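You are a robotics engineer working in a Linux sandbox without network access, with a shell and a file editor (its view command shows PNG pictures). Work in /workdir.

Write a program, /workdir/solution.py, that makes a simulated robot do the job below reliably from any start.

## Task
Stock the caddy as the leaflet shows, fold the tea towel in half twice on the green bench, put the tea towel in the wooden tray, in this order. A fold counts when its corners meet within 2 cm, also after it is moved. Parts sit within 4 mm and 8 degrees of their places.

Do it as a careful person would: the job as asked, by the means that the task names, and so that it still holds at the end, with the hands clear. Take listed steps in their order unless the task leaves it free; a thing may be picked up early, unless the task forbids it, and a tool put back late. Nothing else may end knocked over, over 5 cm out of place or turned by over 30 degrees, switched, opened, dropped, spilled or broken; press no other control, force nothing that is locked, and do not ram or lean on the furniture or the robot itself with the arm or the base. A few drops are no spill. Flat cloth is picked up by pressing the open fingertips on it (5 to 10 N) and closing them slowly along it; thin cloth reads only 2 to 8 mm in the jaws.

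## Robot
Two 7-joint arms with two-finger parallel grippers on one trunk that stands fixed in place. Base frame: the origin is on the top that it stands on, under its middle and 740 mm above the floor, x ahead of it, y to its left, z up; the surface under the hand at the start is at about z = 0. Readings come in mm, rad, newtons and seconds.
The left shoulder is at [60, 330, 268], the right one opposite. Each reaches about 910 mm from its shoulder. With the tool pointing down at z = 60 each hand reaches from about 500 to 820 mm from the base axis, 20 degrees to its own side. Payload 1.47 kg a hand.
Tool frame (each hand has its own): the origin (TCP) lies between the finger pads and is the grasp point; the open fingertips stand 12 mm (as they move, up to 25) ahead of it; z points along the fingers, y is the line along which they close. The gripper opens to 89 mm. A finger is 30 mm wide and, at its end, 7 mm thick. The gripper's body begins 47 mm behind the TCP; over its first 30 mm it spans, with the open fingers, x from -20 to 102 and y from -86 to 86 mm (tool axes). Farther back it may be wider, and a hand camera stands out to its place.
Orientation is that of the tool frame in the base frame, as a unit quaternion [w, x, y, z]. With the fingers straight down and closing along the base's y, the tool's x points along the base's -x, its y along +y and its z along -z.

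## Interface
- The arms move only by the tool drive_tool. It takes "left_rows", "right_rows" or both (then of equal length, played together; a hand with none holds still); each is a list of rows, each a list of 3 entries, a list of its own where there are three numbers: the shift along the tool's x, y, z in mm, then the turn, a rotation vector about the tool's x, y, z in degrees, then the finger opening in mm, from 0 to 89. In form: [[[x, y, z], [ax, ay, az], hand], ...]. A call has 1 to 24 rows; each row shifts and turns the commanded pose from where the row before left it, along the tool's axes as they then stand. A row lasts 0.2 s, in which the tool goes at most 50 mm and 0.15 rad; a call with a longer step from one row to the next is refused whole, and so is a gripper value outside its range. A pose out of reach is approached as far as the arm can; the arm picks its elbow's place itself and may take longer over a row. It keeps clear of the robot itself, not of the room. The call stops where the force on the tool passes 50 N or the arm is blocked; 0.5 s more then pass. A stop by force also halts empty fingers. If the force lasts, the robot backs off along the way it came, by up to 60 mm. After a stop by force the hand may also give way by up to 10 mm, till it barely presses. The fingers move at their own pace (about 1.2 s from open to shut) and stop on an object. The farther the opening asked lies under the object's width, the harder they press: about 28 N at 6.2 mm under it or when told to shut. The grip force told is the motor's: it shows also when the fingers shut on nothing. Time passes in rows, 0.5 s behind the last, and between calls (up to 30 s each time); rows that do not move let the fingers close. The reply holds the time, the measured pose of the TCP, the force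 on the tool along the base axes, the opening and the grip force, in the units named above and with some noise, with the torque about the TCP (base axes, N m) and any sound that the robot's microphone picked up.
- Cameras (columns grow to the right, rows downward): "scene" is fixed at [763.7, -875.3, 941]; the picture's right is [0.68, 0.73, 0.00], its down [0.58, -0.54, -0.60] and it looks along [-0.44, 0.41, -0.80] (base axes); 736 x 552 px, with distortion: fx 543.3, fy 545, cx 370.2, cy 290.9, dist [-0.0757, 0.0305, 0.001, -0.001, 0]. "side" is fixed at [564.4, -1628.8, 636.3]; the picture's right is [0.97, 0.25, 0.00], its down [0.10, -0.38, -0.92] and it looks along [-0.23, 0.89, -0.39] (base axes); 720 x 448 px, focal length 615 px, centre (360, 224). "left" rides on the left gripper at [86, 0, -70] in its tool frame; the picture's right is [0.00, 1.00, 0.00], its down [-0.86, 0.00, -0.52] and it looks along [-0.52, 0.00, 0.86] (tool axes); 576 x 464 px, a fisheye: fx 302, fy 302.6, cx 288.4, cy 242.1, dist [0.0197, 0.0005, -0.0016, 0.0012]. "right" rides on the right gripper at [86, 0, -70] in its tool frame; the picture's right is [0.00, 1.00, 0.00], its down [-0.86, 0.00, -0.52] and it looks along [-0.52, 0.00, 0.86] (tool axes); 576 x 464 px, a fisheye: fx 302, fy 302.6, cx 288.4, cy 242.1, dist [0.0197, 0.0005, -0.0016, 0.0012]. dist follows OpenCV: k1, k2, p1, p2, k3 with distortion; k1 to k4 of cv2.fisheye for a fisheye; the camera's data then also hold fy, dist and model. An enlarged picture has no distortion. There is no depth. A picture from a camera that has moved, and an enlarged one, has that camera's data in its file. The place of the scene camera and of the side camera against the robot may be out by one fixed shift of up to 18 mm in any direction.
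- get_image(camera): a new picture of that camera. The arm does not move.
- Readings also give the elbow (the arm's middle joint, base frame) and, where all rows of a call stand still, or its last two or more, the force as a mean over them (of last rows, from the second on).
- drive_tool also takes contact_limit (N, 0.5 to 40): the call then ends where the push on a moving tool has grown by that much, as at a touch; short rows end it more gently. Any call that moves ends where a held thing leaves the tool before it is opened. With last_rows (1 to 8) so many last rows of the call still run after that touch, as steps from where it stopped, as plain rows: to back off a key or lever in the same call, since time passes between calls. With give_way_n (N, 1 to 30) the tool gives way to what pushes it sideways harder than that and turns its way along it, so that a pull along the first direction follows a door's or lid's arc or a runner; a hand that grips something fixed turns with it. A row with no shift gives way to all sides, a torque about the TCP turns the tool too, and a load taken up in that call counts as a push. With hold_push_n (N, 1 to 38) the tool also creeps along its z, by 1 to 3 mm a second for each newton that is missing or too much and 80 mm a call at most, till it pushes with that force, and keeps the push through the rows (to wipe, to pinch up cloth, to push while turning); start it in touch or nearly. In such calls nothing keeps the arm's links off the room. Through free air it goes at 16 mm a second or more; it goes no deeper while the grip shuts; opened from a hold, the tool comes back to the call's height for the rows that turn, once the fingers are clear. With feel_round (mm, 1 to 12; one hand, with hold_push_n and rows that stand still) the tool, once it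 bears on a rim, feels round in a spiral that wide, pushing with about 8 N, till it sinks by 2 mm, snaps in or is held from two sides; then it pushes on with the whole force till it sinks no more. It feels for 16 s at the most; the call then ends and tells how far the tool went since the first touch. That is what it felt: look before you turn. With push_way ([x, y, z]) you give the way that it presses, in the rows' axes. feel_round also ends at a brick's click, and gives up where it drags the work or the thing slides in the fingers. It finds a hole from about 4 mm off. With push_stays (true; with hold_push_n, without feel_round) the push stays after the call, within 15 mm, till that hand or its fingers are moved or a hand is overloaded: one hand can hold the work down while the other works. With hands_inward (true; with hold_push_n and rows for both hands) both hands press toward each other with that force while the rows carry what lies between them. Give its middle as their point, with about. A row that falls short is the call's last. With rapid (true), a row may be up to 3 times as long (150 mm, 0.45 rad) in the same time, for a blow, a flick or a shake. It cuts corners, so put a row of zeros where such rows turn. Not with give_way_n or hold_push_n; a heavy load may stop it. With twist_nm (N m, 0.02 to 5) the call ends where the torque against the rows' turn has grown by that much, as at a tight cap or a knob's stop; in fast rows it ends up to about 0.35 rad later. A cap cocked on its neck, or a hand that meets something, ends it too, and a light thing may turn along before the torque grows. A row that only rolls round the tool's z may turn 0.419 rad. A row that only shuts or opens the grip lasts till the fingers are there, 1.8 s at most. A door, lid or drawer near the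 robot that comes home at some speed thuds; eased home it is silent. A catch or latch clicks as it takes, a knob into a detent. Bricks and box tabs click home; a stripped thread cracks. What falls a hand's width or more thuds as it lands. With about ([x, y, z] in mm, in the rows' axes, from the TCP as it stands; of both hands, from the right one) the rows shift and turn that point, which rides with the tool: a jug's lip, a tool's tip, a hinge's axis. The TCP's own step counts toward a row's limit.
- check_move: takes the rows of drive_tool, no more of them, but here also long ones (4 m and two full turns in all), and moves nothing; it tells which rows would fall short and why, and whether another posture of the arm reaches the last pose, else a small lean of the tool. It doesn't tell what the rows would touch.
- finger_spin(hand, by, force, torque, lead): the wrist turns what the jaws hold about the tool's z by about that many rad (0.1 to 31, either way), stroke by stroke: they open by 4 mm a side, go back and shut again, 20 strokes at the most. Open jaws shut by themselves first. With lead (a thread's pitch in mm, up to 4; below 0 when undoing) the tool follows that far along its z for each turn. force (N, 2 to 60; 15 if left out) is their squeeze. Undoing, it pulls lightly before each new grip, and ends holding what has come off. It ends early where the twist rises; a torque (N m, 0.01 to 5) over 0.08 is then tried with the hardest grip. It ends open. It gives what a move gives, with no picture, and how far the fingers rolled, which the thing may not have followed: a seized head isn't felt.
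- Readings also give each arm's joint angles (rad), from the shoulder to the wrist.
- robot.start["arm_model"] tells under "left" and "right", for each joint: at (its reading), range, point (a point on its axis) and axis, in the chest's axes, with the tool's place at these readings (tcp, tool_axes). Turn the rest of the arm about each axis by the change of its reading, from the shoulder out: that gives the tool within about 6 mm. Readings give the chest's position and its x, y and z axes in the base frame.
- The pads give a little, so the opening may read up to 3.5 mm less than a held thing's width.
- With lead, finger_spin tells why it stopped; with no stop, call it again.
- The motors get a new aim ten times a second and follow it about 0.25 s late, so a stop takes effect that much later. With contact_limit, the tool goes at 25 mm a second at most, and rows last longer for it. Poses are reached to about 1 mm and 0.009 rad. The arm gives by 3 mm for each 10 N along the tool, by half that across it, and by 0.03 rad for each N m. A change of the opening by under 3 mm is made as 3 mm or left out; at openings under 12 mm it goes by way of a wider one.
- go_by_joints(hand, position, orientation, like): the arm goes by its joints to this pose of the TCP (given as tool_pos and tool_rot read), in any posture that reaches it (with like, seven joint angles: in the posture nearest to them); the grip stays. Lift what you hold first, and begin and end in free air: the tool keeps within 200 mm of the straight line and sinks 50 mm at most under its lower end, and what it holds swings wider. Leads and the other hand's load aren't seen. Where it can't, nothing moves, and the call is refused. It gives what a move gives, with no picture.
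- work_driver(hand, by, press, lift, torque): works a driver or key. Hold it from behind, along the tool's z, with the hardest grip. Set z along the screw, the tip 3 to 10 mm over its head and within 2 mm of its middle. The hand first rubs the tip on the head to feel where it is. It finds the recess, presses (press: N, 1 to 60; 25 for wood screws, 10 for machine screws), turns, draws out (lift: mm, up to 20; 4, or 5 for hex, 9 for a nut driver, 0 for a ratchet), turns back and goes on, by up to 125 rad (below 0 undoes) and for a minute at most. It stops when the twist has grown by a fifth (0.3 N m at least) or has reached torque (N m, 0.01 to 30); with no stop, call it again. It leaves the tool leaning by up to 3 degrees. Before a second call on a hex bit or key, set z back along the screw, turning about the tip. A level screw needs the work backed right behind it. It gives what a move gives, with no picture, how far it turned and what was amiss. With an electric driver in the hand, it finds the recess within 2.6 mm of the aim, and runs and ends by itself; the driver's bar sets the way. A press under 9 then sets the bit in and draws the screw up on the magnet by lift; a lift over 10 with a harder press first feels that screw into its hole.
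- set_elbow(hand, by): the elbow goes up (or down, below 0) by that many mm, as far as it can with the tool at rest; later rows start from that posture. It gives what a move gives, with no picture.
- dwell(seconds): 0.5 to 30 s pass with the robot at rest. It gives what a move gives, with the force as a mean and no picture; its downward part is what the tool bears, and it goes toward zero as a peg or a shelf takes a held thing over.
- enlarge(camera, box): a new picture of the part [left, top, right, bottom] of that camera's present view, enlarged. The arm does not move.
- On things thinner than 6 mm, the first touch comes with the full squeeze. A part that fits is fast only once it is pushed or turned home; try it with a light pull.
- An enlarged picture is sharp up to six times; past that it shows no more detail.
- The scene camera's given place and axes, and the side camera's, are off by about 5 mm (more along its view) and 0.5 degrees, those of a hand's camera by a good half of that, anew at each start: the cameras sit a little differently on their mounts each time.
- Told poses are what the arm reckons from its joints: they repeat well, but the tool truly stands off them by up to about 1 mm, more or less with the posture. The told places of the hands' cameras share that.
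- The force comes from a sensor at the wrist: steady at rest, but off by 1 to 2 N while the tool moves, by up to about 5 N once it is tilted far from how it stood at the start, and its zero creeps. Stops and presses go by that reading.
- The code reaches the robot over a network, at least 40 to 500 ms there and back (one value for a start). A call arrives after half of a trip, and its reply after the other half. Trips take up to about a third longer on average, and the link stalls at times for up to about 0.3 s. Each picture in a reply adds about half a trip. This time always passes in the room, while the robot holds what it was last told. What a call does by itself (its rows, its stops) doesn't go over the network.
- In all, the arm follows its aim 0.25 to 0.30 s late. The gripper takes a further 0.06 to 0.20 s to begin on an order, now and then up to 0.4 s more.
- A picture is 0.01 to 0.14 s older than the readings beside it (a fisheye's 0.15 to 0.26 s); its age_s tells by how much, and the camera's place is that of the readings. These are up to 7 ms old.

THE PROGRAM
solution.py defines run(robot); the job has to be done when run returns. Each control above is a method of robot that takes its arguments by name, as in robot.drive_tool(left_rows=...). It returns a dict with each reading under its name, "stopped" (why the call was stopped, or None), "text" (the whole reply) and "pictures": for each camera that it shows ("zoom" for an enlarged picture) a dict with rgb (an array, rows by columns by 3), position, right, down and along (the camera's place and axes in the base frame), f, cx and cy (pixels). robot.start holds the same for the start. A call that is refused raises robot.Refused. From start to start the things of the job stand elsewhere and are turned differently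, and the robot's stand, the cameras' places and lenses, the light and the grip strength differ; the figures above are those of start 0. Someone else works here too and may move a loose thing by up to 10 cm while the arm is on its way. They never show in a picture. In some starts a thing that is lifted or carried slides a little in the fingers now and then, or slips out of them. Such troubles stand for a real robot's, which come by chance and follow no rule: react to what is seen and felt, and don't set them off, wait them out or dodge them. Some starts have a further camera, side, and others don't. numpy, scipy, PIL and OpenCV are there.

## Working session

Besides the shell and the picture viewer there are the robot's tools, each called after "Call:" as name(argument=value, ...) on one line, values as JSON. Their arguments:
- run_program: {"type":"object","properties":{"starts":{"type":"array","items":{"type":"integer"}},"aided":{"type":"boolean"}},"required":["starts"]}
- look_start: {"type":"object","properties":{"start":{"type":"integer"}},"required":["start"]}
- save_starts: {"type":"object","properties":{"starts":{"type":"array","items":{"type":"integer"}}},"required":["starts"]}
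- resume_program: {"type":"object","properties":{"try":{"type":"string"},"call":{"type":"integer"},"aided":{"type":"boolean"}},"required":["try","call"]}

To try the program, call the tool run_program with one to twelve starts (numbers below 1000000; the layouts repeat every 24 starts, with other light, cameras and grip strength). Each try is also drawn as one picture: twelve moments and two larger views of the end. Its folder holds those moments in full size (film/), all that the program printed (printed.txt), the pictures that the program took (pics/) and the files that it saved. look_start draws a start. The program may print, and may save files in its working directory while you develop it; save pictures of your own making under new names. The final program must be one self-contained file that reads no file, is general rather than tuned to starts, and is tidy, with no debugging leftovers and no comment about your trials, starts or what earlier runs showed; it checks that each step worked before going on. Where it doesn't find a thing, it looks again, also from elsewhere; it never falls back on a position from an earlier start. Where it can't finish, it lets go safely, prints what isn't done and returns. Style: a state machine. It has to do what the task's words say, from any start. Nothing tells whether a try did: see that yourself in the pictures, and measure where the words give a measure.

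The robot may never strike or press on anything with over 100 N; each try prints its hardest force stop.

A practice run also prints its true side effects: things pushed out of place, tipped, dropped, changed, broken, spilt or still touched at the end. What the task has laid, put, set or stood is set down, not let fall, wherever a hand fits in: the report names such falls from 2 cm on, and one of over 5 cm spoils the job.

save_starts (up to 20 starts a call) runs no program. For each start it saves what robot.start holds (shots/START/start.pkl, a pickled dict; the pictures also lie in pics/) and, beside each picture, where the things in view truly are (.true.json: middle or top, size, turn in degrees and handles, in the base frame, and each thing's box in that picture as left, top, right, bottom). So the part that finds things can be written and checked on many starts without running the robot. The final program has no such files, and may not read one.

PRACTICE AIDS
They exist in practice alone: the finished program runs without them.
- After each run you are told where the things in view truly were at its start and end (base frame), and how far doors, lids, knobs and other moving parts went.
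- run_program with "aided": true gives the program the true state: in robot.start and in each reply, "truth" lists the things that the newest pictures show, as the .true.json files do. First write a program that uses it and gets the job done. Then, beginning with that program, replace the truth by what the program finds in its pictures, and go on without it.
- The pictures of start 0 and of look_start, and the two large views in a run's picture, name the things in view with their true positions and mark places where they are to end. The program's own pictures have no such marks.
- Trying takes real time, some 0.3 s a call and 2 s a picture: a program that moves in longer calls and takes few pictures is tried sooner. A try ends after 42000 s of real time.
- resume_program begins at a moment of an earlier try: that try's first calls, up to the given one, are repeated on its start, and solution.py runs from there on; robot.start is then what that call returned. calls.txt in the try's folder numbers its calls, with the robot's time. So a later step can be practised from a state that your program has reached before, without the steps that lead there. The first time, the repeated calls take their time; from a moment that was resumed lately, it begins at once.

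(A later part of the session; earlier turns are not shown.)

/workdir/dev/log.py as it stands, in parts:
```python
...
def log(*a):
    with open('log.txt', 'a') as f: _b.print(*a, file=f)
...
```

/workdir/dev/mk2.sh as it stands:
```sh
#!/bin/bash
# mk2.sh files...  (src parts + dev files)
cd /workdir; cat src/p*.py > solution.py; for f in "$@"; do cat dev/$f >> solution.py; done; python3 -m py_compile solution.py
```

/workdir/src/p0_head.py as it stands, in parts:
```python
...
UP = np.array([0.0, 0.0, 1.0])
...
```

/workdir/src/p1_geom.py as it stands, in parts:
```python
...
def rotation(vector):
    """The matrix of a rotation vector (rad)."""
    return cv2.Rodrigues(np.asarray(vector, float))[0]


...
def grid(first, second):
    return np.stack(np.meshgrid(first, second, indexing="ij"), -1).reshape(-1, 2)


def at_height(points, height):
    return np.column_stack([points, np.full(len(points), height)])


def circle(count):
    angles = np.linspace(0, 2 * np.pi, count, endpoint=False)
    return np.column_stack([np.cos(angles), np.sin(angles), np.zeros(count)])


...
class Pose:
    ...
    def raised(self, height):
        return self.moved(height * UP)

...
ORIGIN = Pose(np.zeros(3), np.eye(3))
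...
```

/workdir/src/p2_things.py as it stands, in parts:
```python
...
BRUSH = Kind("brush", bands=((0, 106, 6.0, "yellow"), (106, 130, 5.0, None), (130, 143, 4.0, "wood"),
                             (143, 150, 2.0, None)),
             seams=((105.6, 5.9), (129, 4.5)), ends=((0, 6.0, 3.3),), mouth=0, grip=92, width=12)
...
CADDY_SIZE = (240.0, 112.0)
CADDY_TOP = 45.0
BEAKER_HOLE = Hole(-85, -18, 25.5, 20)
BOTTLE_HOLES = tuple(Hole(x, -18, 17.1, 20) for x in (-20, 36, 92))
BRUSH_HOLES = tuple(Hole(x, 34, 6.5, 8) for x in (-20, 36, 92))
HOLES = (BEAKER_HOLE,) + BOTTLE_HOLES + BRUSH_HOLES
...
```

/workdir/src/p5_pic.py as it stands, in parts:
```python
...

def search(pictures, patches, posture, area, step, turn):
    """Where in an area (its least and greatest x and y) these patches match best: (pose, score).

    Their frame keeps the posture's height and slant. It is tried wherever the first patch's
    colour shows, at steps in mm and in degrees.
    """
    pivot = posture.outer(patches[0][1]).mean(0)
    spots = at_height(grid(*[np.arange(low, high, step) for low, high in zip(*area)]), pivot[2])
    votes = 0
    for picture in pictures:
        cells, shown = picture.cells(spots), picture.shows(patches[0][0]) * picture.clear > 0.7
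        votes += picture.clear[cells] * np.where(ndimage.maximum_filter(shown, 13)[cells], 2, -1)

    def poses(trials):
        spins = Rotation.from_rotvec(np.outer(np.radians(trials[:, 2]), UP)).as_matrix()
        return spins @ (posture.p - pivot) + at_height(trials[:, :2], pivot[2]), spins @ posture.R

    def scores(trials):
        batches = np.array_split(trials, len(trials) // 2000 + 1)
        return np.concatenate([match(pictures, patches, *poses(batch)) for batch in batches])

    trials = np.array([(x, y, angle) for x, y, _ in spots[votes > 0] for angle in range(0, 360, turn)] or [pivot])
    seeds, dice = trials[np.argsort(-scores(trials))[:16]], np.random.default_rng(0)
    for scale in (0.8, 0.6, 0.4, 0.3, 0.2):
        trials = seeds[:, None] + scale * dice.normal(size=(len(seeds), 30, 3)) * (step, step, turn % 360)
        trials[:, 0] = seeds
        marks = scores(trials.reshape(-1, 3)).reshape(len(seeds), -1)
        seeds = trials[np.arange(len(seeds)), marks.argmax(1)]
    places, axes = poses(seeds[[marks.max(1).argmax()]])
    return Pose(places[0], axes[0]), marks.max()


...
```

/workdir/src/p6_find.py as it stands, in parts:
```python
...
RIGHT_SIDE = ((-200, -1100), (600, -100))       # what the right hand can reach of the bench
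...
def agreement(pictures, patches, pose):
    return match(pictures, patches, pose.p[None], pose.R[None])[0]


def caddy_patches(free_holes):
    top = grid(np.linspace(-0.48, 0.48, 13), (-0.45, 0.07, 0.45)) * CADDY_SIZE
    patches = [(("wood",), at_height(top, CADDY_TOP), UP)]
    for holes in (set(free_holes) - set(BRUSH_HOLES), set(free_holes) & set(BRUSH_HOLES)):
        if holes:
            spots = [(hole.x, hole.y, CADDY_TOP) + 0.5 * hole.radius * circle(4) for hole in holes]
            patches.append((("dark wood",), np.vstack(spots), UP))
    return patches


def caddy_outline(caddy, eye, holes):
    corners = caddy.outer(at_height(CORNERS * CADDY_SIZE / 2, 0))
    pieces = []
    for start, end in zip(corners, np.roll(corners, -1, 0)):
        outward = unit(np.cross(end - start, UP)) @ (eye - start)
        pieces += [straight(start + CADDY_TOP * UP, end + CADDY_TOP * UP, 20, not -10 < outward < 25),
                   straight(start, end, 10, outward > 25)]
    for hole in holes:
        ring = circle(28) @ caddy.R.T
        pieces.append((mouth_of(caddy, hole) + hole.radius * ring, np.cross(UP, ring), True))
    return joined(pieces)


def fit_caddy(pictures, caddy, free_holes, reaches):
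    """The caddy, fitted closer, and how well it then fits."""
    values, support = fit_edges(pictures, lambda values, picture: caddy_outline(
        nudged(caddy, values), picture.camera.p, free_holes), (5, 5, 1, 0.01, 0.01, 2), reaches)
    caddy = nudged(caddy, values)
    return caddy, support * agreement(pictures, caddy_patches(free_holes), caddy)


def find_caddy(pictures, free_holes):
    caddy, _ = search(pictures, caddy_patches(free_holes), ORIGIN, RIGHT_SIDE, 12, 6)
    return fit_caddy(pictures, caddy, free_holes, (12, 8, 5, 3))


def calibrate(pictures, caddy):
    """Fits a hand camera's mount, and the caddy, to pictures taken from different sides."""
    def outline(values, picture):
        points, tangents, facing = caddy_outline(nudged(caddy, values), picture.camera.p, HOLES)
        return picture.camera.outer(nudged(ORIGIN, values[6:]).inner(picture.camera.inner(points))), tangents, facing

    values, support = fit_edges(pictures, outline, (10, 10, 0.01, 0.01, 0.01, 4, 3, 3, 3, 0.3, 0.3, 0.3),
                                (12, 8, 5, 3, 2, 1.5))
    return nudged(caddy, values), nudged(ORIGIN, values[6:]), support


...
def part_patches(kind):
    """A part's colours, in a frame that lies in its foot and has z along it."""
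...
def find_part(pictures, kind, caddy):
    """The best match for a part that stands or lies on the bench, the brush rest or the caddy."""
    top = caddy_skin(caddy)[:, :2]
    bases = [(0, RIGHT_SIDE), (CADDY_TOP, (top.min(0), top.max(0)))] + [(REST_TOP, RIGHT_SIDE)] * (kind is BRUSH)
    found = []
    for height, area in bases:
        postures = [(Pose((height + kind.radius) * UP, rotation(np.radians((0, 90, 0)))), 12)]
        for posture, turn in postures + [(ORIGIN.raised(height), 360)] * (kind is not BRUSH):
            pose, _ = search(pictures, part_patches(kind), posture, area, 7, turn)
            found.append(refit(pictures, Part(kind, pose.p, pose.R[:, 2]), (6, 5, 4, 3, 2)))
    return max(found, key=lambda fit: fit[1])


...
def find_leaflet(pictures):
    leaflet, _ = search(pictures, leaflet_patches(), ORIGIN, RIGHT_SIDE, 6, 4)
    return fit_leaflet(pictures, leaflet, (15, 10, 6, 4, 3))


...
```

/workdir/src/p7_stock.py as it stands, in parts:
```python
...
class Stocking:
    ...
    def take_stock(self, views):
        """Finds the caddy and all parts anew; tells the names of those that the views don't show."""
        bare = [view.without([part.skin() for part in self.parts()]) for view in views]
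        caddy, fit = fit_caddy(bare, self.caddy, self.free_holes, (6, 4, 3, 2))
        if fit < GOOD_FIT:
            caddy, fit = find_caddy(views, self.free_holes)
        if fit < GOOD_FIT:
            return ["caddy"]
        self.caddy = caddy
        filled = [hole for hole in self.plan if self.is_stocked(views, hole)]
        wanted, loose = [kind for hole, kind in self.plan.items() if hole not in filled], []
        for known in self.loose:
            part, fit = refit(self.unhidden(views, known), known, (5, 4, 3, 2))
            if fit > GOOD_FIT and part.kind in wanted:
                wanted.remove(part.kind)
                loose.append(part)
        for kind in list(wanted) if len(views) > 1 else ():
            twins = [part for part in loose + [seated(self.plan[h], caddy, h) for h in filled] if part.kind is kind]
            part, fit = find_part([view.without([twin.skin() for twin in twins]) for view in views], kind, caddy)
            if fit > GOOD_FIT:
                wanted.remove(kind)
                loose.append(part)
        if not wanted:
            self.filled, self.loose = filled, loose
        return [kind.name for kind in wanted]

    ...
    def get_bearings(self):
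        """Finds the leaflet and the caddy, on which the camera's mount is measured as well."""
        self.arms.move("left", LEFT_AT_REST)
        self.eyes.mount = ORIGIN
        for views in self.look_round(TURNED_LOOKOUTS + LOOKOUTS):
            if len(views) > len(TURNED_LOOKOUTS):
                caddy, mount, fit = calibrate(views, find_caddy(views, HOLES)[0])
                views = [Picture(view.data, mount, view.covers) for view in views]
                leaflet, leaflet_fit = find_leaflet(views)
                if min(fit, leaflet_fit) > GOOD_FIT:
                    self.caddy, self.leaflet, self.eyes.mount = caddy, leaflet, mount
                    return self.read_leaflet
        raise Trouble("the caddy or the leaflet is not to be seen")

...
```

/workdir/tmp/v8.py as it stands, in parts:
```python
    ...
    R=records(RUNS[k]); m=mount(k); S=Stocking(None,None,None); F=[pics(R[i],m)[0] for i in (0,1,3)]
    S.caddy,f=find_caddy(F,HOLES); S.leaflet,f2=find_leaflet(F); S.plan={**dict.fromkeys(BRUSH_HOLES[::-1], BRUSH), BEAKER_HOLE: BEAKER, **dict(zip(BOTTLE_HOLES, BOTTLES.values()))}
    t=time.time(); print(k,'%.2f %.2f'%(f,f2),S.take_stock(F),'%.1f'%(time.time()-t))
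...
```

View /workdir/tmp/a.png

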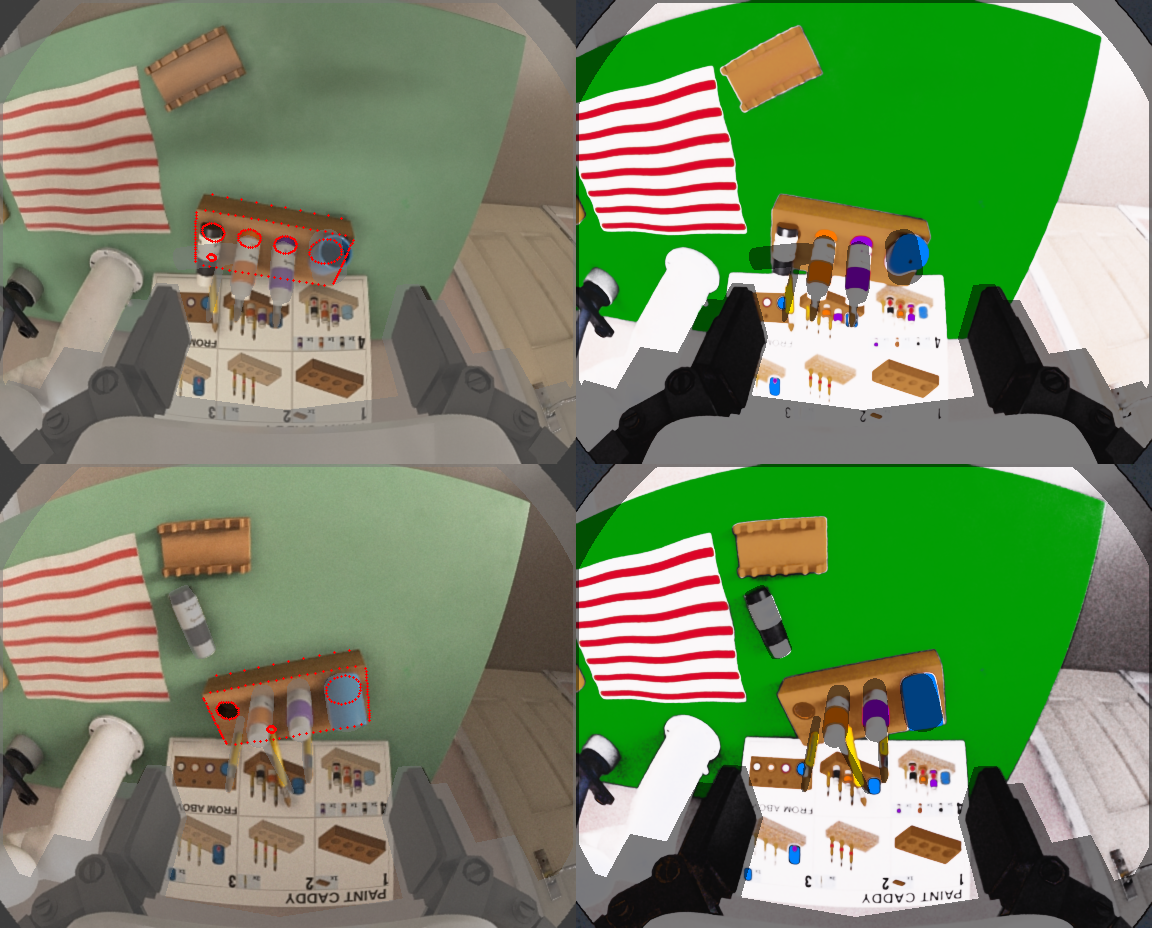

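```bash
cd /workdir && python3 - <<'E'
import re
p='src/p6_find.py'; s=open(p).read()
a=s.index('def caddy_patches'); b=s.index('def caddy_outline')
s=s[:a]+'''def caddy_patches(*groups_of_holes):
    top = grid(np.linspace(-0.48, 0.48, 13), (-0.45, 0.07, 0.45)) * CADDY_SIZE
    return [(("wood",), at_height(top, CADDY_TOP), UP)] + [
        (("dark wood",), np.vstack([(hole.x, hole.y, CADDY_TOP) + 0.5 * hole.radius * circle(4) for hole in holes]), UP)
        for holes in groups_of_holes]


'''+s[b:]
s=s.replace("support * agreement(pictures, caddy_patches(free_holes), caddy)","support * agreement(pictures, caddy_patches(), caddy)")
a=s.index('def find_caddy'); b=s.index('def calibrate')
s=s[:a]+'''def find_empty_caddy(pictures):
    patches = caddy_patches((BEAKER_HOLE, *BOTTLE_HOLES), BRUSH_HOLES)
    caddy, _ = search(pictures, patches, ORIGIN, RIGHT_SIDE, 12, range(0, 360, 6))
    return fit_caddy(pictures, caddy, HOLES, (12, 8, 5, 3))


def find_shifted_caddy(pictures, known, free_holes):
    area = (known.p[:2] - 130, known.p[:2] + 130)
    caddy, _ = search(pictures, caddy_patches(), known, area, 8, range(-60, 61, 6))
    return fit_caddy(pictures, caddy, free_holes, (15, 12, 8, 5, 3))


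'''+s[b:]
s=s.replace('''postures = [(Pose((height + kind.radius) * UP, rotation(np.radians((0, 90, 0)))), 12)]
        for posture, turn in postures + [(ORIGIN.raised(height), 360)] * (kind is not BRUSH):
            pose, _ = search(pictures, part_patches(kind), posture, area, 7, turn)''','''lying = (Pose((height + kind.radius) * UP, rotation(np.radians((0, 90, 0)))), range(0, 360, 12))
        for posture, turns in [lying] + [(ORIGIN.raised(height), range(1))] * (kind is not BRUSH):
            pose, _ = search(pictures, part_patches(kind), posture, area, 7, turns)''')
s=s.replace("RIGHT_SIDE, 6, 4)","RIGHT_SIDE, 6, range(0, 360, 4))")
open(p,'w').write(s)
p='src/p5_pic.py'; s=open(p).read()
s=s.replace("area, step, turn):","area, step, turns):").replace("colour shows, at steps in mm and in degrees.","colour shows, at steps (mm) and turned by each angle of a range.").replace("for angle in range(0, 360, turn)]","for angle in turns]").replace("(step, step, turn % 360)","(step, step, turns.step)")
open(p,'w').write(s)
p='src/p7_stock.py'; s=open(p).read()
s=s.replace("caddy, fit = find_caddy(views, self.free_holes)","caddy, fit = find_shifted_caddy(views, self.caddy, self.free_holes)").replace("find_caddy(views, HOLES)[0]","find_empty_caddy(views)[0]")
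open(p,'w').write(s)
E
sed -i 's/find_caddy(F,HOLES)/find_empty_caddy(F)/' tmp/v8.py && python3 tmp/v8.py 4 | grep -v held; dev/mk2.sh log.py
```

```text
4 0.81 0.89 [] 6.1
   ....... 0.01/0.6 0.01/2.3 0.01/2.5 0.00/1.3 0.01/1.5 0.03/3.3 0.01/1.5 | 0.84 [0.65 0.69 0.45 0.72 0.69 0.69 0.64] [] 0.8s
   ....... 0.07/1.7 0.01/2.1 0.01/0.8 0.00/2.4 0.02/1.4 0.03/1.1 0.01/0.7 | 0.77 [0.66 0.69 0.46 0.71 0.72 0.25 0.66] ['brush'] 0.9s
   .X..... 0.05/3.2 0.54/4.0 0.01/2.5 0.00/1.0 0.01/1.5 0.02/1.5 0.01/1.1 | 0.76 [0.63 0.69 0.47 0.75 0.68 0.26] ['brush'] 0.8s
   .XX.... 0.04/2.9 0.54/3.2 0.52/2.0 0.00/1.5 0.01/3.1 0.02/3.0 0.01/2.0 | 0.75 [0.64 0.7  0.46 0.71 0.21] ['brush'] 0.7s
   .XX.... 0.17/4.5 0.55/3.6 0.52/2.4 0.14/0.3 0.01/2.4 0.02/2.5 0.01/2.3 | 0.69 [0.2  0.72 0.46 0.7  0.24] ['brush', 'beaker'] 0.7s
   .XX.... 0.11/1.9 0.56/1.2 0.26/1.7 0.15/2.7 0.05/2.4 0.03/2.1 0.01/1.3 | 0.67 [0.2  0.49 0.46 0.71 0.23] ['brush', 'beaker'] 0.8s
   .XX.... 0.15/1.8 0.29/1.6 0.24/1.2 0.16/1.7 0.05/2.2 0.03/0.7 0.01/1.4 | 0.60 [0.21 0.48 0.5  0.69 0.23] ['brush', 'beaker'] 0.7s
   .XX.... 0.05/4.9 0.35/0.9 0.25/0.9 0.18/2.8 0.05/2.8 0.04/0.9 0.07/7.2 | 0.59 [0.19 0.49 0.5  0.02 0.23] ['brush', 'beaker', 'black bottle'] 0.7s
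```

Call:
run_program(starts=[1,3,9], aided=true)

```text
start 1: the program ran to its end; ended at 375 s after 239 calls; force stops 0; side effects: none; picture: runs/020_start1/film.png
truly, at the start (base frame, mm): paint caddy middle [147.0, -657.0, 23.0], turned 92.0 degrees; rinsing beaker middle [303.0, -824.0, 35.0], turned 66.0 degrees; purple paint bottle middle [423.0, -820.0, 50.0], turned -157.0 degrees; orange paint bottle middle [456.0, -681.0, 50.0], turned -160.0 degrees; black paint bottle middle [254.0, -734.0, 50.0], turned -140.0 degrees; stubby brush middle [398.0, -617.0, 22.0], turned 79.0 degrees; stubby brush middle [406.0, -576.0, 22.0], turned 79.0 degrees; stubby brush middle [414.0, -534.0, 22.0], turned 79.0 degrees; tea towel middle [300.0, -306.0, 1.0], its own corners [[449.0, -121.0, 1.0], [166.0, -119.0, 1.0], [157.0, -482.0, 1.0], [441.0, -484.0, 1.0]], 100% lying open; green bench top [170.0, -280.0, 0.0], turned 90.0 degrees; towel tray top [320.0, 10.0, 5.0], turned 90.0 degrees; wooden tray middle [320.0, 10.0, 15.0], turned 90.0 degrees; leaflet middle [-40.0, -644.0, 133.0], turned 94.0 degrees
truly, at the end (base frame, mm): paint caddy middle [147.0, -657.0, 23.0], turned 92.0 degrees; rinsing beaker middle [168.0, -741.0, 55.0], turned 70.0 degrees; purple paint bottle middle [166.0, -677.0, 70.0], turned -155.0 degrees; orange paint bottle middle [164.0, -621.0, 70.0], turned -159.0 degrees; black paint bottle middle [162.0, -565.0, 70.0], turned -140.0 degrees; stubby brush middle [112.0, -622.0, 83.0], turned 85.0 degrees; stubby brush middle [114.0, -678.0, 83.0], turned 90.0 degrees; stubby brush middle [111.0, -565.0, 83.0], turned 95.0 degrees; tea towel middle [300.0, -306.0, 1.0], its own corners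 [[449.0, -121.0, 1.0], [166.0, -119.0, 1.0], [157.0, -482.0, 1.0], [441.0, -484.0, 1.0]], 100% lying open; green bench top [170.0, -280.0, 0.0], turned 90.0 degrees; towel tray top [320.0, 10.0, 5.0], turned 90.0 degrees; brush rest middle [413.0, -586.0, 12.0], turned 79.0 degrees; wooden tray middle [320.0, 10.0, 15.0], turned 90.0 degrees

start 3: the program ran to its end; ended at 500 s after 294 calls; force stops 0; side effects: none; picture: runs/020_start3/film.png
truly, at the start (base frame, mm): paint caddy middle [192.0, -643.0, 23.0], turned 87.0 degrees; rinsing beaker middle [372.0, -759.0, 35.0], turned 86.0 degrees; purple paint bottle middle [477.0, -761.0, 50.0], turned -157.0 degrees; orange paint bottle middle [310.0, -605.0, 50.0], turned 165.0 degrees; black paint bottle middle [353.0, -672.0, 50.0], turned -164.0 degrees; stubby brush middle [444.0, -601.0, 22.0], turned 111.0 degrees; stubby brush middle [429.0, -562.0, 22.0], turned 111.0 degrees; stubby brush middle [414.0, -522.0, 22.0], turned 111.0 degrees; tea towel middle [300.0, -306.0, 1.0], its own corners [[449.0, -121.0, 1.0], [166.0, -119.0, 1.0], [157.0, -482.0, 1.0], [440.0, -485.0, 1.0]], 100% lying open; green bench top [170.0, -280.0, 0.0], turned 90.0 degrees; towel tray top [320.0, 10.0, 5.0], turned 90.0 degrees; leaflet middle [-11.0, -643.0, 133.0], turned 98.0 degrees; wooden tray middle [320.0, 10.0, 15.0], turned 90.0 degrees
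truly, at the end (base frame, mm): paint caddy middle [192.0, -643.0, 23.0], turned 87.0 degrees; rinsing beaker middle [205.0, -729.0, 55.0], turned 115.0 degrees; purple paint bottle middle [209.0, -664.0, 70.0], turned -155.0 degrees; orange paint bottle middle [213.0, -609.0, 70.0], turned 165.0 degrees; black paint bottle middle [216.0, -552.0, 70.0], turned -119.0 degrees; stubby brush middle [157.0, -662.0, 83.0], turned -35.0 degrees; stubby brush middle [160.0, -605.0, 83.0], turned 49.0 degrees; stubby brush middle [163.0, -549.0, 83.0], turned 111.0 degrees; tea towel middle [300.0, -306.0, 1.0], its own corners [[449.0, -121.0, 1.0], [166.0, -119.0, 1.0], [157.0, -482.0, 1.0], [440.0, -485.0, 1.0]], 100% lying open; green bench top [170.0, -280.0, 0.0], turned 90.0 degrees; towel tray top [320.0, 10.0, 5.0], turned 90.0 degrees; wooden tray middle [320.0, 10.0, 15.0], turned 90.0 degrees; brush rest middle [444.0, -567.0, 12.0], turned 111.0 degrees

start 9: the program ran to its end; ended at 293 s after 171 calls; force stops 0; side effects: none; picture: runs/020_start9/film.png
truly, at the start (base frame, mm): paint caddy middle [178.0, -684.0, 23.0], turned 83.0 degrees; rinsing beaker middle [354.0, -740.0, 35.0], turned 63.0 degrees; purple paint bottle middle [305.0, -844.0, 50.0], turned -164.0 degrees; orange paint bottle middle [434.0, -734.0, 50.0], turned 160.0 degrees; black paint bottle middle [291.0, -612.0, 50.0], turned -154.0 degrees; stubby brush middle [407.0, -618.0, 22.0], turned 68.0 degrees; stubby brush middle [422.0, -579.0, 22.0], turned 68.0 degrees; stubby brush middle [438.0, -540.0, 22.0], turned 68.0 degrees; tea towel middle [300.0, -306.0, 1.0], its own corners [[449.0, -121.0, 1.0], [166.0, -119.0, 1.0], [157.0, -482.0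, 1.0], [440.0, -485.0, 1.0]], 100% lying open; green bench top [170.0, -280.0, 0.0], turned 90.0 degrees; towel tray top [320.0, 10.0, 5.0], turned 90.0 degrees; leaflet middle [-30.0, -638.0, 133.0], turned 84.0 degrees; wooden tray middle [320.0, 10.0, 15.0], turned 90.0 degrees
truly, at the end (base frame, mm): paint caddy middle [178.0, -684.0, 23.0], turned 83.0 degrees; rinsing beaker middle [186.0, -771.0, 55.0], turned 63.0 degrees; purple paint bottle middle [193.0, -705.0, 70.0], turned -165.0 degrees; orange paint bottle middle [200.0, -650.0, 70.0], turned 145.0 degrees; black paint bottle middle [208.0, -595.0, 70.0], turned -169.0 degrees; stubby brush middle [142.0, -700.0, 83.0], turned 49.0 degrees; stubby brush middle [150.0, -644.0, 83.0], turned 68.0 degrees; stubby brush middle [156.0, -589.0, 83.0], turned 21.0 degrees; tea towel middle [300.0, -306.0, 1.0], its own corners [[449.0, -121.0, 1.0], [166.0, -119.0, 1.0], [157.0, -482.0, 1.0], [440.0, -485.0, 1.0]], 100% lying open; green bench top [170.0, -280.0, 0.0], turned 90.0 degrees; towel tray top [320.0, 10.0, 5.0], turned 90.0 degrees; wooden tray middle [320.0, 10.0, 15.0], turned 90.0 degrees; brush rest middle [429.0, -586.0, 12.0], turned 68.0 degrees
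```

```bash
cd /workdir && cat > dev/brief.sh <<'E'
#!/bin/bash
# brief.sh run-prefix
for d in /workdir/runs/$1_*; do echo "== $d"; grep -E '^(>>|##)' $d/log.txt | awk '/^##/{printf "\n%s\n",$0; next}{s=$2; if(s=="approach") printf "\n[%s %s %s] ",$3,$4,$5; else printf "%s ",substr(s,1,4)}' | cut -c1-260; echo; done
E
chmod +x dev/brief.sh; dev/brief.sh 020; grep -c pic runs/020*/log.txt
```

```text
== /workdir/runs/020_start1
get_ read surv choo 
[32.5 brush ] pick carr line inse rele surv choo 
[67.0 brush ] pick carr line inse rele surv choo 
[101.1 brush ] pick carr line inse line inse line inse line inse line inse line inse line line inse line carr line line line inse 
## PRINT insert: the brush does not go into its hole
reco surv choo 
[202.4 brush ] pick carr line inse rele surv choo 
[236.2 beaker ] pick carr line inse rele surv choo 
[266.5 purple bottle] pick carr line inse rele surv choo 
[298.4 orange bottle] pick carr line inse line inse line inse rele surv choo 
[345.4 black bottle] pick carr line inse rele surv 
## END

== /workdir/runs/020_start3
get_ read surv choo 
[31.3 brush ] pick carr line inse rele surv choo 
[67.3 brush ] pick carr 
## PRINT carry: there is no way to set the brush down as it is held
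reco surv choo 
[97.8 brush ] pick carr 
## PRINT carry: there is no way to set the brush down as it is held
reco surv choo 
[126.2 brush ] pick carr 
## PRINT carry: there is no way to set the brush down as it is held
reco surv choo 
[156.3 brush ] pick carr 
## PRINT carry: there is no way to set the brush down as it is held
reco surv choo 
[188.0 brush ] pick carr 
## PRINT carry: there is no way to set the brush down as it is held
reco surv choo 
[218.0 brush ] pick carr 
## PRINT carry: there is no way to set the brush down as it is held
reco surv choo 
[246.9 brush ] pick carr 
## PRINT carry: there is no way to set the brush down as it is held
reco surv choo 
[277.6 brush ] pick carr line inse rele surv choo 
[312.8 brush ] pick carr line line inse line inse line inse rele surv choo 
[372.6 beaker ] pick carr line inse rele surv choo 
[405.1 purple bottle] pick carr line inse rele surv choo 
[438.5 orange bottle] pick carr line inse rele surv choo 
[468.6 black bottle] pick carr line inse rele surv 
## END

== /workdir/runs/020_start9
get_ read surv choo 
[33.1 brush ] pick carr line inse rele surv choo 
[71.1 brush ] pick carr line inse line inse rele surv choo 
[112.5 brush ] pick carr line inse line inse line inse rele surv choo 
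[164.8 beaker ] pick carr line inse rele surv choo 
[197.8 purple bottle] pick carr line inse rele surv choo 
[231.5 orange bottle] pick carr line inse rele surv choo 
[263.4 black bottle] pick carr line inse rele surv 
## END

runs/020_start1/log.txt:97
runs/020_start3/log.txt:112
runs/020_start9/log.txt:69
```

```bash
cd /workdir && cut -c1-170 runs/020_start9/log.txt | sed -n 1,95p
```

```text
>> get_bearings 0.0 
   drive 1.5 l n4 [540.0, 90.0, 269.7] F[-0.2, -0.1, 0.1] g88.9(0.0) q[0.4, 0.2, 0.0, 1.7, -0.0, 1.3, -2.7]  
   drive 3.2 r n5 [210.5, -689.6, 320.2] F[0.3, -0.2, 0.3] g88.9(0.2) q[-1.2, -0.3, 0.1, 2.1, 0.0, 1.4, 2.0]  
   pic 0 get_image
   drive 7.4 r n15 [289.3, -760.6, 300.9] F[0.0, 0.0, -0.1] g88.9(0.0) q[-1.1, 0.0, -0.0, 1.8, 0.0, 1.3, 0.5]  
   pic 1 get_image
   drive 11.6 r n15 [370.3, -689.9, 339.3] F[0.1, 0.1, 0.1] g88.9(0.1) q[-0.9, 0.0, 0.1, 1.7, -0.1, 1.5, -0.8]  
   go_by 14.6 r n0 [370.6, -689.9, 339.3] F[0.2, 0.0, 0.2] g88.9(0.0) q[0.5, 0.6, -1.7, 1.7, 0.5, 1.6, -1.2]  
   pic 2 get_image
      fit_caddy [ 175.68 -682.12   -3.87] d [-1.95  1.49 -3.87] fit 0.64
      calibrate [-0.21 -0.01  2.7 ] [-0.02 -0.16 -0.14] 0.9868891537544696
>> read_leaflet 14.6 
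   drive 19.4 r n5 [358.5, -509.7, 320.5] F[0.6, -0.1, 0.4] g88.9(0.1) q[1.2, 0.9, -2.2, 2.1, 0.6, 1.7, -1.2]  
   pic 3 get_image
   pic 3 enlarge
>> survey 19.4 
   drive 22.8 r n5 [372.5, -690.2, 337.8] F[0.0, -0.1, -0.1] g88.9(0.0) q[0.5, 0.6, -1.7, 1.6, 0.5, 1.6, -1.2]  
   pic 4 get_image
      fit_caddy [ 176.93 -682.85   -4.35] d [-0.08  0.06 -0.48] fit 0.83
   drive 26.1 r n5 [389.4, -540.8, 330.7] F[0.1, 0.0, -0.2] g88.9(0.0) q[1.1, 0.8, -2.2, 2.0, 0.6, 1.6, -1.2]  
   pic 5 get_image
      fit_caddy [ 177.12 -683.03   -4.16] d [ 0.19 -0.18  0.19] fit 0.83
      find_part brush [ 420.81 -578.03   17.16] 92deg fit 0.75
      find_part brush [ 436.18 -538.67   17.58] 93deg fit 0.74
      find_part brush [ 405.42 -617.12   16.89] 93deg fit 0.71
      find_part beaker [ 353.7  -738.7    32.91] 0deg fit 0.66
      find_part purple bottle [ 306.14 -841.37   46.89] 0deg fit 0.73
      find_part orange bottle [ 433.58 -731.93   46.66] 0deg fit 0.67
      find_part black bottle [ 290.64 -611.69   46.29] 0deg fit 0.78
>> choose 26.1 
   drive 33.1 r n5 [369.7, -690.3, 339.9] F[0.3, -0.1, 0.0] g88.9(0.2) q[0.5, 0.5, -1.7, 1.7, 0.4, 1.6, -1.2]  
>> approach 33.1 brush
   drive 36.5 r n10 [433.9, -537.9, 102.0] F[0.5, 0.0, 0.2] g23.5(0.0) q[1.3, 0.8, -1.6, 2.7, 2.4, 0.7, -1.9]  
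   pic 6 get_image
   pic 6 enlarge
>> pick 36.5 
   drive 38.3 r n1 [437.0, -540.0, 89.5] F[0.2, 0.2, 0.3] g23.5(0.1) q[1.2, 0.7, -1.6, 2.7, 2.3, 0.7, -1.8]  
   drive 41.4 r n12 [437.4, -540.0, 33.9] F[0.7, 0.1, 2.2] g23.5(0.1) q[1.0, 0.9, -1.3, 2.7, 2.5, 0.8, -1.9]  
   drive 43.5 r n2 [436.3, -539.3, 33.7] F[0.2, 0.8, 3.9] g12.1(23.6) q[1.0, 0.9, -1.3, 2.7, 2.5, 0.8, -1.9]  
   drive 45.0 r n4 [437.5, -540.7, 79.5] F[0.1, 0.2, -0.1] g12.1(23.7) q[1.2, 0.8, -1.5, 2.7, 2.3, 0.7, -1.9]  
   pic 7 get_image
   pic 7 enlarge
      fit_load [43.1   1.39 66.87] [-0.69  0.   -0.73] d [-1.3   1.39  0.9 ] 1.7deg fit 0.98
>> carry 45.0 
   drive 50.6 r n17 [159.9, -600.3, 139.5] F[-0.5, 0.3, 0.1] g12.1(23.5) q[0.9, -0.3, -2.1, 2.2, -0.1, 1.6, 0.2]  
>> line_up 50.6 
   pic 8 get_image
   pic 8 enlarge
      fit_load [43.08  1.44 67.56] [-0.67  0.   -0.74] d [-0.02  0.05  0.69] 1.1deg fit 0.98
      fit_caddy [ 176.17 -681.28   -1.53] d [-0.95  1.75  2.62] fit 0.76
   drive 53.1 r n3 [159.6, -598.4, 128.5] F[-0.1, 0.0, 0.0] g12.1(23.5) q[0.9, -0.3, -2.1, 2.2, -0.1, 1.5, 0.2]  
>> insert 53.1 brush
   drive 56.9 r n15 [158.6, -597.2, 113.8] F[-0.1, 0.0, -0.1] g12.1(23.1) q[0.9, -0.3, -2.1, 2.2, -0.2, 1.5, 0.3]  
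   drive 59.6 r n10 [158.7, -597.6, 85.9] F[0.0, -0.1, 1.4] g12.1(23.3) q[1.0, -0.4, -2.2, 2.2, -0.2, 1.4, 0.3]  
>> release 59.6 
   drive 60.9 r n2 [158.7, -597.6, 85.9] F[0.1, 0.0, -0.2] g20.9(0.0) q[1.0, -0.4, -2.2, 2.2, -0.2, 1.4, 0.3]  
   drive 63.0 r n7 [166.0, -623.5, 205.5] F[-0.2, -0.1, -0.2] g20.9(0.1) q[0.9, -0.2, -2.1, 2.0, -0.1, 1.8, 0.2]  
>> survey 63.0 
   drive 66.8 r n15 [370.7, -690.1, 338.9] F[0.4, 0.4, -0.2] g88.9(0.0) q[1.0, -0.1, -1.8, 1.7, -0.2, 1.5, -0.7]  
   go_by 68.5 r n0 [371.0, -691.0, 338.7] F[0.0, 0.0, 0.2] g88.9(0.1) q[0.5, 0.6, -1.7, 1.7, 0.5, 1.6, -1.3]  
   pic 9 get_image
      fit_caddy [ 177.31 -683.07   -3.89] d [ 1.14 -1.79 -2.36] fit 0.84
>> choose 68.5 
   drive 71.1 r n5 [370.1, -689.7, 340.2] F[0.6, 0.2, 0.1] g88.9(0.0) q[0.5, 0.6, -1.7, 1.7, 0.5, 1.6, -1.3]  
>> approach 71.1 brush
   drive 74.3 r n10 [415.0, -576.0, 99.9] F[0.2, 0.3, 0.3] g23.5(0.0) q[1.1, 0.7, -1.6, 2.7, 2.2, 0.7, -1.9]  
   pic 10 get_image
   pic 10 enlarge
>> pick 74.3 
   drive 76.1 r n1 [419.5, -578.6, 88.7] F[0.1, 0.3, 0.5] g23.5(0.1) q[1.0, 0.7, -1.6, 2.7, 2.2, 0.7, -1.9]  
   drive 79.0 r n11 [418.7, -580.4, 34.4] F[0.2, 0.1, 0.3] g23.5(0.1) q[0.8, 0.8, -1.3, 2.7, 2.4, 0.8, -2.0]  
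   drive 81.1 r n2 [418.7, -580.4, 34.4] F[0.5, 0.4, 0.7] g12.1(19.0) q[0.8, 0.8, -1.3, 2.7, 2.4, 0.8, -2.0]  
   drive 82.6 r n4 [419.8, -578.9, 81.3] F[0.2, -0.1, 0.1] g12.1(19.5) q[1.0, 0.7, -1.5, 2.7, 2.3, 0.7, -2.0]  
   pic 11 get_image
   pic 11 enlarge
      fit_load [43.32  1.7  67.53] [-0.69 -0.   -0.72] d [-0.59  1.7   1.08] 1.3deg fit 0.98
>> carry 82.6 
   drive 88.1 r n17 [164.4, -647.2, 140.2] F[0.0, 0.0, -0.4] g12.1(18.6) q[0.4, 0.8, -1.5, 2.2, 0.2, 1.3, -1.1]  
>> line_up 88.1 
   pic 12 get_image
   pic 12 enlarge
      fit_load [43.04  1.46 68.34] [-0.7   0.   -0.72] d [-0.28 -0.24  0.81] 0.4deg fit 0.95
      fit_caddy [ 174.5  -683.22   -1.99] d [-2.82 -0.15  1.9 ] fit 0.77
   drive 90.7 r n3 [161.1, -645.7, 126.9] F[0.0, 0.0, -0.1] g12.1(19.1) q[0.4, 0.8, -1.4, 2.2, 0.2, 1.3, -1.0]  
>> insert 90.7 brush
   drive 93.2 r n14 [162.3, -646.8, 121.4] F[-0.1, 0.2, 0.2] g12.1(19.1) q[0.4, 0.8, -1.4, 2.3, 0.2, 1.3, -1.0] stopped in row 9 (right hand): the force on the tool chang
   drive 94.8 r n4 [161.9, -646.3, 140.3] F[0.1, 0.1, -0.5] g12.1(18.9) q[0.4, 0.8, -1.5, 2.2, 0.2, 1.3, -1.0]  
>> line_up 94.8 
   pic 13 get_image
   pic 13 enlarge
      fit_load [43.67  1.43 68.17] [-0.7   0.   -0.71] d [ 0.63 -0.03 -0.17] 0.5deg fit 0.94
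      fit_caddy [ 174.49 -683.12   -2.14] d [-0.    0.1  -0.15] fit 0.79
   drive 97.3 r n3 [162.5, -646.1, 126.7] F[0.3, 0.1, -0.3] g12.1(18.9) q[0.4, 0.8, -1.4, 2.2, 0.2, 1.3, -1.0]  
>> insert 97.3 brush
   drive 100.9 r n14 [161.9, -645.9, 113.5] F[-0.1, 0.3, -0.2] g12.1(18.8) q[0.3, 0.8, -1.4, 2.2, 0.2, 1.3, -1.0]  
```

```bash
cd /workdir && awk '/>> approach 101.1/,/>> recover/' runs/020_start1/log.txt | grep -v pic | cut -c1-190; awk '/>> approach 67.3/,/>> recover/' runs/020_start3/log.txt | grep -v pic | cut -c1-190; grep calibr -B1 runs/020*/log.txt
```

```text
>> approach 101.1 brush
   drive 105.0 r n10 [402.4, -577.9, 105.0] F[-0.4, 0.3, 0.0] g23.7(0.1) q[1.1, 0.4, -1.8, 2.7, 1.9, 0.7, -2.1]  
   drive 106.7 r n1 [401.7, -581.1, 93.1] F[-0.5, 0.6, -0.4] g24.0(0.0) q[1.0, 0.4, -1.7, 2.7, 2.0, 0.7, -2.2]  
   drive 109.8 r n12 [401.5, -581.1, 37.8] F[-0.3, 0.3, 0.3] g23.7(0.0) q[0.6, 0.5, -1.3, 2.7, 2.2, 0.9, -2.4]  
   drive 111.8 r n2 [401.3, -581.0, 37.7] F[-0.1, 0.3, 0.2] g12.0(22.8) q[0.6, 0.5, -1.3, 2.7, 2.2, 0.9, -2.4]  
   drive 113.0 r n3 [401.3, -580.7, 80.7] F[-0.3, 0.2, -0.2] g12.0(23.1) q[0.9, 0.3, -1.6, 2.7, 2.1, 0.7, -2.3]  
      fit_load [44.35  0.84 66.22] [-0.7   0.01 -0.72] d [-0.05  0.84  0.26] 0.8deg fit 0.98
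>> carry 113.0 
   drive 118.9 r n20 [128.0, -676.9, 138.4] F[-0.5, 0.0, 0.1] g12.0(23.5) q[0.5, 0.9, -1.6, 2.4, 0.2, 1.1, -1.3]  
>> line_up 118.9 
      fit_load [43.28  0.61 67.05] [-0.67  0.01 -0.74] d [-1.07 -0.22  0.83] 2.4deg fit 0.92
      fit_caddy [ 148.32 -656.93    1.33] d [ 0.57  0.8  -0.17] fit 0.79
   drive 121.3 r n2 [127.9, -676.5, 130.1] F[-0.2, 0.1, 0.0] g12.0(23.5) q[0.5, 0.9, -1.6, 2.4, 0.2, 1.0, -1.3]  
>> insert 121.3 brush
   drive 123.7 r n14 [128.1, -676.6, 123.9] F[-0.3, 0.2, 0.2] g12.0(23.1) q[0.5, 0.9, -1.5, 2.4, 0.2, 1.0, -1.3] stopped in row 9 (right hand): the force on the tool changed by as much as wa
   drive 125.2 r n4 [128.2, -676.3, 139.5] F[-0.3, 0.0, -0.3] g12.0(23.2) q[0.5, 0.9, -1.6, 2.4, 0.2, 1.1, -1.3]  
>> line_up 125.2 
      fit_load [42.92  0.81 67.85] [-0.65  0.02 -0.76] d [-0.36  0.2   0.8 ] 1.3deg fit 0.95
      fit_caddy [ 148.28 -657.08    1.34] d [-0.04 -0.15  0.  ] fit 0.80
   drive 127.4 r n2 [126.8, -676.5, 130.9] F[-0.2, 0.1, -0.2] g12.0(22.9) q[0.5, 0.8, -1.6, 2.4, 0.2, 1.0, -1.4]  
>> insert 127.4 brush
   drive 130.1 r n14 [126.3, -676.1, 123.9] F[-0.3, -0.1, 0.1] g12.0(23.5) q[0.5, 0.8, -1.6, 2.4, 0.2, 1.0, -1.3] stopped in row 10 (right hand): the force on the tool changed by as much as 
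   drive 131.6 r n4 [126.1, -675.9, 140.6] F[-0.3, 0.0, -0.3] g12.0(22.6) q[0.5, 0.8, -1.6, 2.4, 0.2, 1.1, -1.4]  
>> line_up 131.6 
      fit_load [42.88  0.45 67.9 ] [-0.64  0.01 -0.76] d [-0.04 -0.35  0.05] 0.6deg fit 0.97
      fit_caddy [ 148.22 -656.82    1.53] d [-0.06  0.26  0.19] fit 0.82
   drive 133.8 r n2 [125.8, -676.2, 130.8] F[-0.5, -0.1, 0.0] g12.0(23.5) q[0.5, 0.8, -1.6, 2.4, 0.2, 1.0, -1.3]  
>> insert 133.8 brush
   drive 136.9 r n14 [124.2, -676.8, 122.4] F[-0.9, 0.1, 0.4] g12.0(23.2) q[0.5, 0.8, -1.6, 2.4, 0.2, 1.0, -1.3] stopped in row 13 (right hand): the force on the tool changed by as much as w
   drive 138.4 r n4 [125.7, -676.7, 140.3] F[-0.4, 0.0, -0.4] g12.0(23.1) q[0.5, 0.8, -1.6, 2.4, 0.2, 1.1, -1.4]  
>> line_up 138.4 
      fit_load [43.12  0.44 67.88] [-0.64  0.02 -0.77] d [ 0.24 -0.01 -0.02] 0.4deg fit 0.98
      fit_caddy [ 148.27 -656.71    1.55] d [0.05 0.12 0.02] fit 0.82
   drive 140.6 r n2 [124.6, -676.8, 131.8] F[-0.3, -0.3, -0.3] g12.0(23.7) q[0.5, 0.8, -1.6, 2.4, 0.2, 1.0, -1.3]  
>> insert 140.6 brush
   drive 143.6 r n15 [127.4, -675.9, 124.3] F[-0.3, -0.1, 0.2] g12.0(23.3) q[0.5, 0.8, -1.6, 2.4, 0.2, 1.0, -1.3] stopped in row 12 (right hand): the force on the tool changed by as much as 
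   drive 145.0 r n4 [126.8, -675.5, 141.2] F[-0.5, 0.0, -0.2] g12.0(23.5) q[0.5, 0.8, -1.6, 2.4, 0.2, 1.0, -1.3]  
>> line_up 145.0 
      fit_load [42.84  0.55 69.18] [-0.62  0.02 -0.79] d [-0.29  0.11  1.31] 1.8deg fit 0.95
      fit_caddy [ 148.27 -656.9     1.37] d [-0.   -0.2  -0.18] fit 0.81
   drive 147.2 r n2 [124.1, -676.3, 131.7] F[-0.2, 0.2, -0.2] g12.0(23.4) q[0.5, 0.8, -1.6, 2.4, 0.2, 1.0, -1.3]  
>> insert 147.2 brush
   drive 150.0 r n14 [123.4, -677.0, 124.2] F[-0.6, 0.0, 0.3] g12.0(23.4) q[0.5, 0.8, -1.6, 2.4, 0.2, 1.0, -1.3] stopped in row 11 (right hand): the force on the tool changed by as much as w
   drive 151.4 r n4 [123.9, -676.8, 142.0] F[-0.3, 0.0, -0.2] g12.0(23.0) q[0.5, 0.8, -1.6, 2.4, 0.2, 1.0, -1.4]  
>> line_up 151.4 
      fit_load [42.99  0.82 68.15] [-0.63  0.02 -0.77] d [ 0.15  0.27 -1.03] 1.2deg fit 0.94
      fit_caddy [ 148.31 -657.      1.72] d [ 0.04 -0.09  0.35] fit 0.82
   drive 153.8 r n3 [124.6, -675.8, 131.4] F[-0.5, 0.3, -0.2] g12.0(22.9) q[0.5, 0.8, -1.6, 2.4, 0.2, 1.0, -1.3]  
>> insert 153.8 brush
   drive 157.2 r n14 [123.0, -676.8, 119.5] F[-0.2, -0.2, -0.2] g12.0(23.5) q[0.5, 0.8, -1.6, 2.4, 0.2, 1.0, -1.3]  
   drive 159.2 r n10 [123.6, -677.1, 106.4] F[1.4, 0.0, -3.0] g12.0(23.2) q[0.4, 0.8, -1.5, 2.4, 0.2, 1.0, -1.3] stopped in row 7 (right hand): the force on the tool changed by as much as wa
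   drive 161.2 r n7 [123.8, -676.9, 141.3] F[-0.2, 0.0, -0.6] g12.0(22.4) q[0.5, 0.8, -1.6, 2.4, 0.2, 1.0, -1.3]  
>> line_up 161.2 
      fit_load [41.53  0.97 69.3 ] [-0.61  0.01 -0.8 ] d [-1.46  0.14  1.15] 2.1deg fit 0.94
      fit_caddy [ 147.91 -656.94    1.74] d [-0.4   0.05  0.02] fit 0.83
   drive 163.2 r n1 [123.4, -676.6, 141.5] F[-0.2, 0.1, 0.0] g12.0(23.1) q[0.5, 0.8, -1.7, 2.4, 0.2, 1.0, -1.4]  
>> line_up 163.2 
      fit_load [41.38  0.39 69.5 ] [-0.6   0.01 -0.8 ] d [-0.15 -0.58  0.2 ] 0.3deg fit 0.97
      fit_caddy [ 147.65 -656.9     1.7 ] d [-0.26  0.04 -0.03] fit 0.82
   drive 165.4 r n2 [122.9, -676.6, 132.0] F[-0.3, 0.0, 0.1] g12.0(23.7) q[0.5, 0.8, -1.6, 2.4, 0.2, 1.0, -1.3]  
>> insert 165.4 brush
   drive 168.4 r n15 [125.5, -677.0, 124.7] F[-0.3, 0.1, 0.2] g12.0(23.1) q[0.5, 0.8, -1.6, 2.4, 0.2, 1.0, -1.3] stopped in row 12 (right hand): the force on the tool changed by as much as w
   drive 169.9 r n4 [125.4, -676.9, 141.6] F[-0.5, 0.1, -0.3] g12.0(23.1) q[0.5, 0.8, -1.6, 2.4, 0.2, 1.0, -1.3]  
>> line_up 169.9 
      fit_load [43.77  0.43 65.27] [-0.71  0.01 -0.71] d [ 2.39  0.04 -4.22] 8.0deg fit 0.97
      fit_caddy [ 148.17 -656.91    1.6 ] d [ 0.53 -0.01 -0.1 ] fit 0.83
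   drive 171.9 r n1 [125.1, -676.2, 161.4] F[-0.4, -0.3, -0.3] g12.0(23.2) q[0.6, 0.8, -1.7, 2.4, 0.1, 1.1, -1.4]  
>> carry 171.9 
   drive 174.0 r n7 [129.8, -677.1, 137.5] F[-0.4, 0.0, -0.4] g12.0(23.1) q[0.5, 0.8, -1.5, 2.4, 0.1, 1.1, -1.3]  
>> line_up 174.0 
      fit_load [42.98  1.   66.52] [-0.68  0.01 -0.74] d [-0.79  0.57  1.24] 2.5deg fit 0.92
      fit_caddy [ 148.26 -657.05    1.64] d [ 0.09 -0.14  0.04] fit 0.81
   drive 176.0 r n1 [129.2, -676.3, 139.4] F[-0.3, -0.1, -0.3] g12.0(23.6) q[0.5, 0.8, -1.6, 2.4, 0.1, 1.1, -1.3]  
>> line_up 176.0 
      fit_load [42.19  0.43 68.37] [-0.65  0.02 -0.76] d [-0.79 -0.58  1.85] 2.2deg fit 0.97
      fit_caddy [ 147.79 -656.9     1.54] d [-0.47  0.15 -0.1 ] fit 0.82
   drive 177.9 r n1 [126.3, -676.0, 140.4] F[-0.3, 0.4, -0.2] g12.0(23.0) q[0.5, 0.8, -1.6, 2.4, 0.1, 1.0, -1.3]  
>> line_up 177.9 
      fit_load [42.47  1.04 68.76] [-0.64  0.01 -0.77] d [0.28 0.61 0.39] 0.7deg fit 0.94
      fit_caddy [ 147.91 -656.95    1.51] d [ 0.12 -0.05 -0.03] fit 0.83
   drive 180.1 r n2 [125.9, -677.1, 131.9] F[-0.3, 0.0, -0.1] g12.0(23.1) q[0.5, 0.8, -1.6, 2.4, 0.2, 1.0, -1.3]  
>> insert 180.1 brush
   drive 183.1 r n15 [126.2, -675.8, 124.2] F[-0.3, 0.0, 0.1] g12.0(23.3) q[0.5, 0.8, -1.6, 2.4, 0.2, 1.0, -1.3] stopped in row 12 (right hand): the force on the tool changed by as much as w
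   drive 184.5 r n4 [126.3, -675.5, 140.9] F[-0.3, 0.1, -0.2] g12.0(23.4) q[0.5, 0.8, -1.6, 2.4, 0.1, 1.0, -1.3]  
## PRINT insert: the brush does not go into its hole
>> recover 184.5 
>> approach 67.3 brush
   drive 71.5 r n10 [448.8, -597.4, 100.6] F[-1.5, 0.0, 0.1] g24.0(0.1) q[0.5, 0.4, -1.3, 2.3, 1.2, 0.9, -2.0]  
   drive 73.2 r n1 [450.8, -599.3, 89.3] F[-1.8, 0.1, 0.0] g24.0(0.0) q[0.4, 0.4, -1.2, 2.3, 1.3, 0.9, -2.1]  
   drive 76.3 r n12 [451.3, -599.0, 35.1] F[-1.3, 0.1, 1.5] g24.0(0.2) q[0.3, 0.6, -1.0, 2.3, 1.5, 0.9, -2.2]  
   drive 78.9 r n2 [450.7, -599.0, 35.2] F[-1.9, 0.6, 4.0] g12.0(17.8) q[0.2, 0.6, -1.0, 2.3, 1.5, 0.9, -2.2]  
   drive 80.4 r n4 [451.7, -598.7, 80.7] F[-1.6, 0.2, 0.0] g12.0(17.1) q[0.4, 0.4, -1.2, 2.3, 1.3, 0.9, -2.1]  
      fit_load [52.83  1.52 48.63] [-0.88 -0.01 -0.47] d [ 0.28  1.52 -1.75] 2.7deg fit 0.92
>> carry 80.4 
## PRINT carry: there is no way to set the brush down as it is held
>> recover 80.4 
runs/020_start1/log.txt-      fit_caddy [ 150.6  -662.33    1.32] d [-0.53 -2.36  1.32] fit 0.23
runs/020_start1/log.txt:      calibrate [ 5.18  1.4  -2.12] [-0.16  0.22 -0.04] 0.9669811320754716
--
runs/020_start3/log.txt-      fit_caddy [ 191.73 -642.19   -4.91] d [-1.06  2.8  -4.91] fit 0.57
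runs/020_start3/log.txt:      calibrate [ 1.31 -4.38  7.62] [-0.54  0.15  0.04] 0.9773539928486293
--
runs/020_start9/log.txt-      fit_caddy [ 175.68 -682.12   -3.87] d [-1.95  1.49 -3.87] fit 0.64
runs/020_start9/log.txt:      calibrate [-0.21 -0.01  2.7 ] [-0.02 -0.16 -0.14] 0.9868891537544696
```

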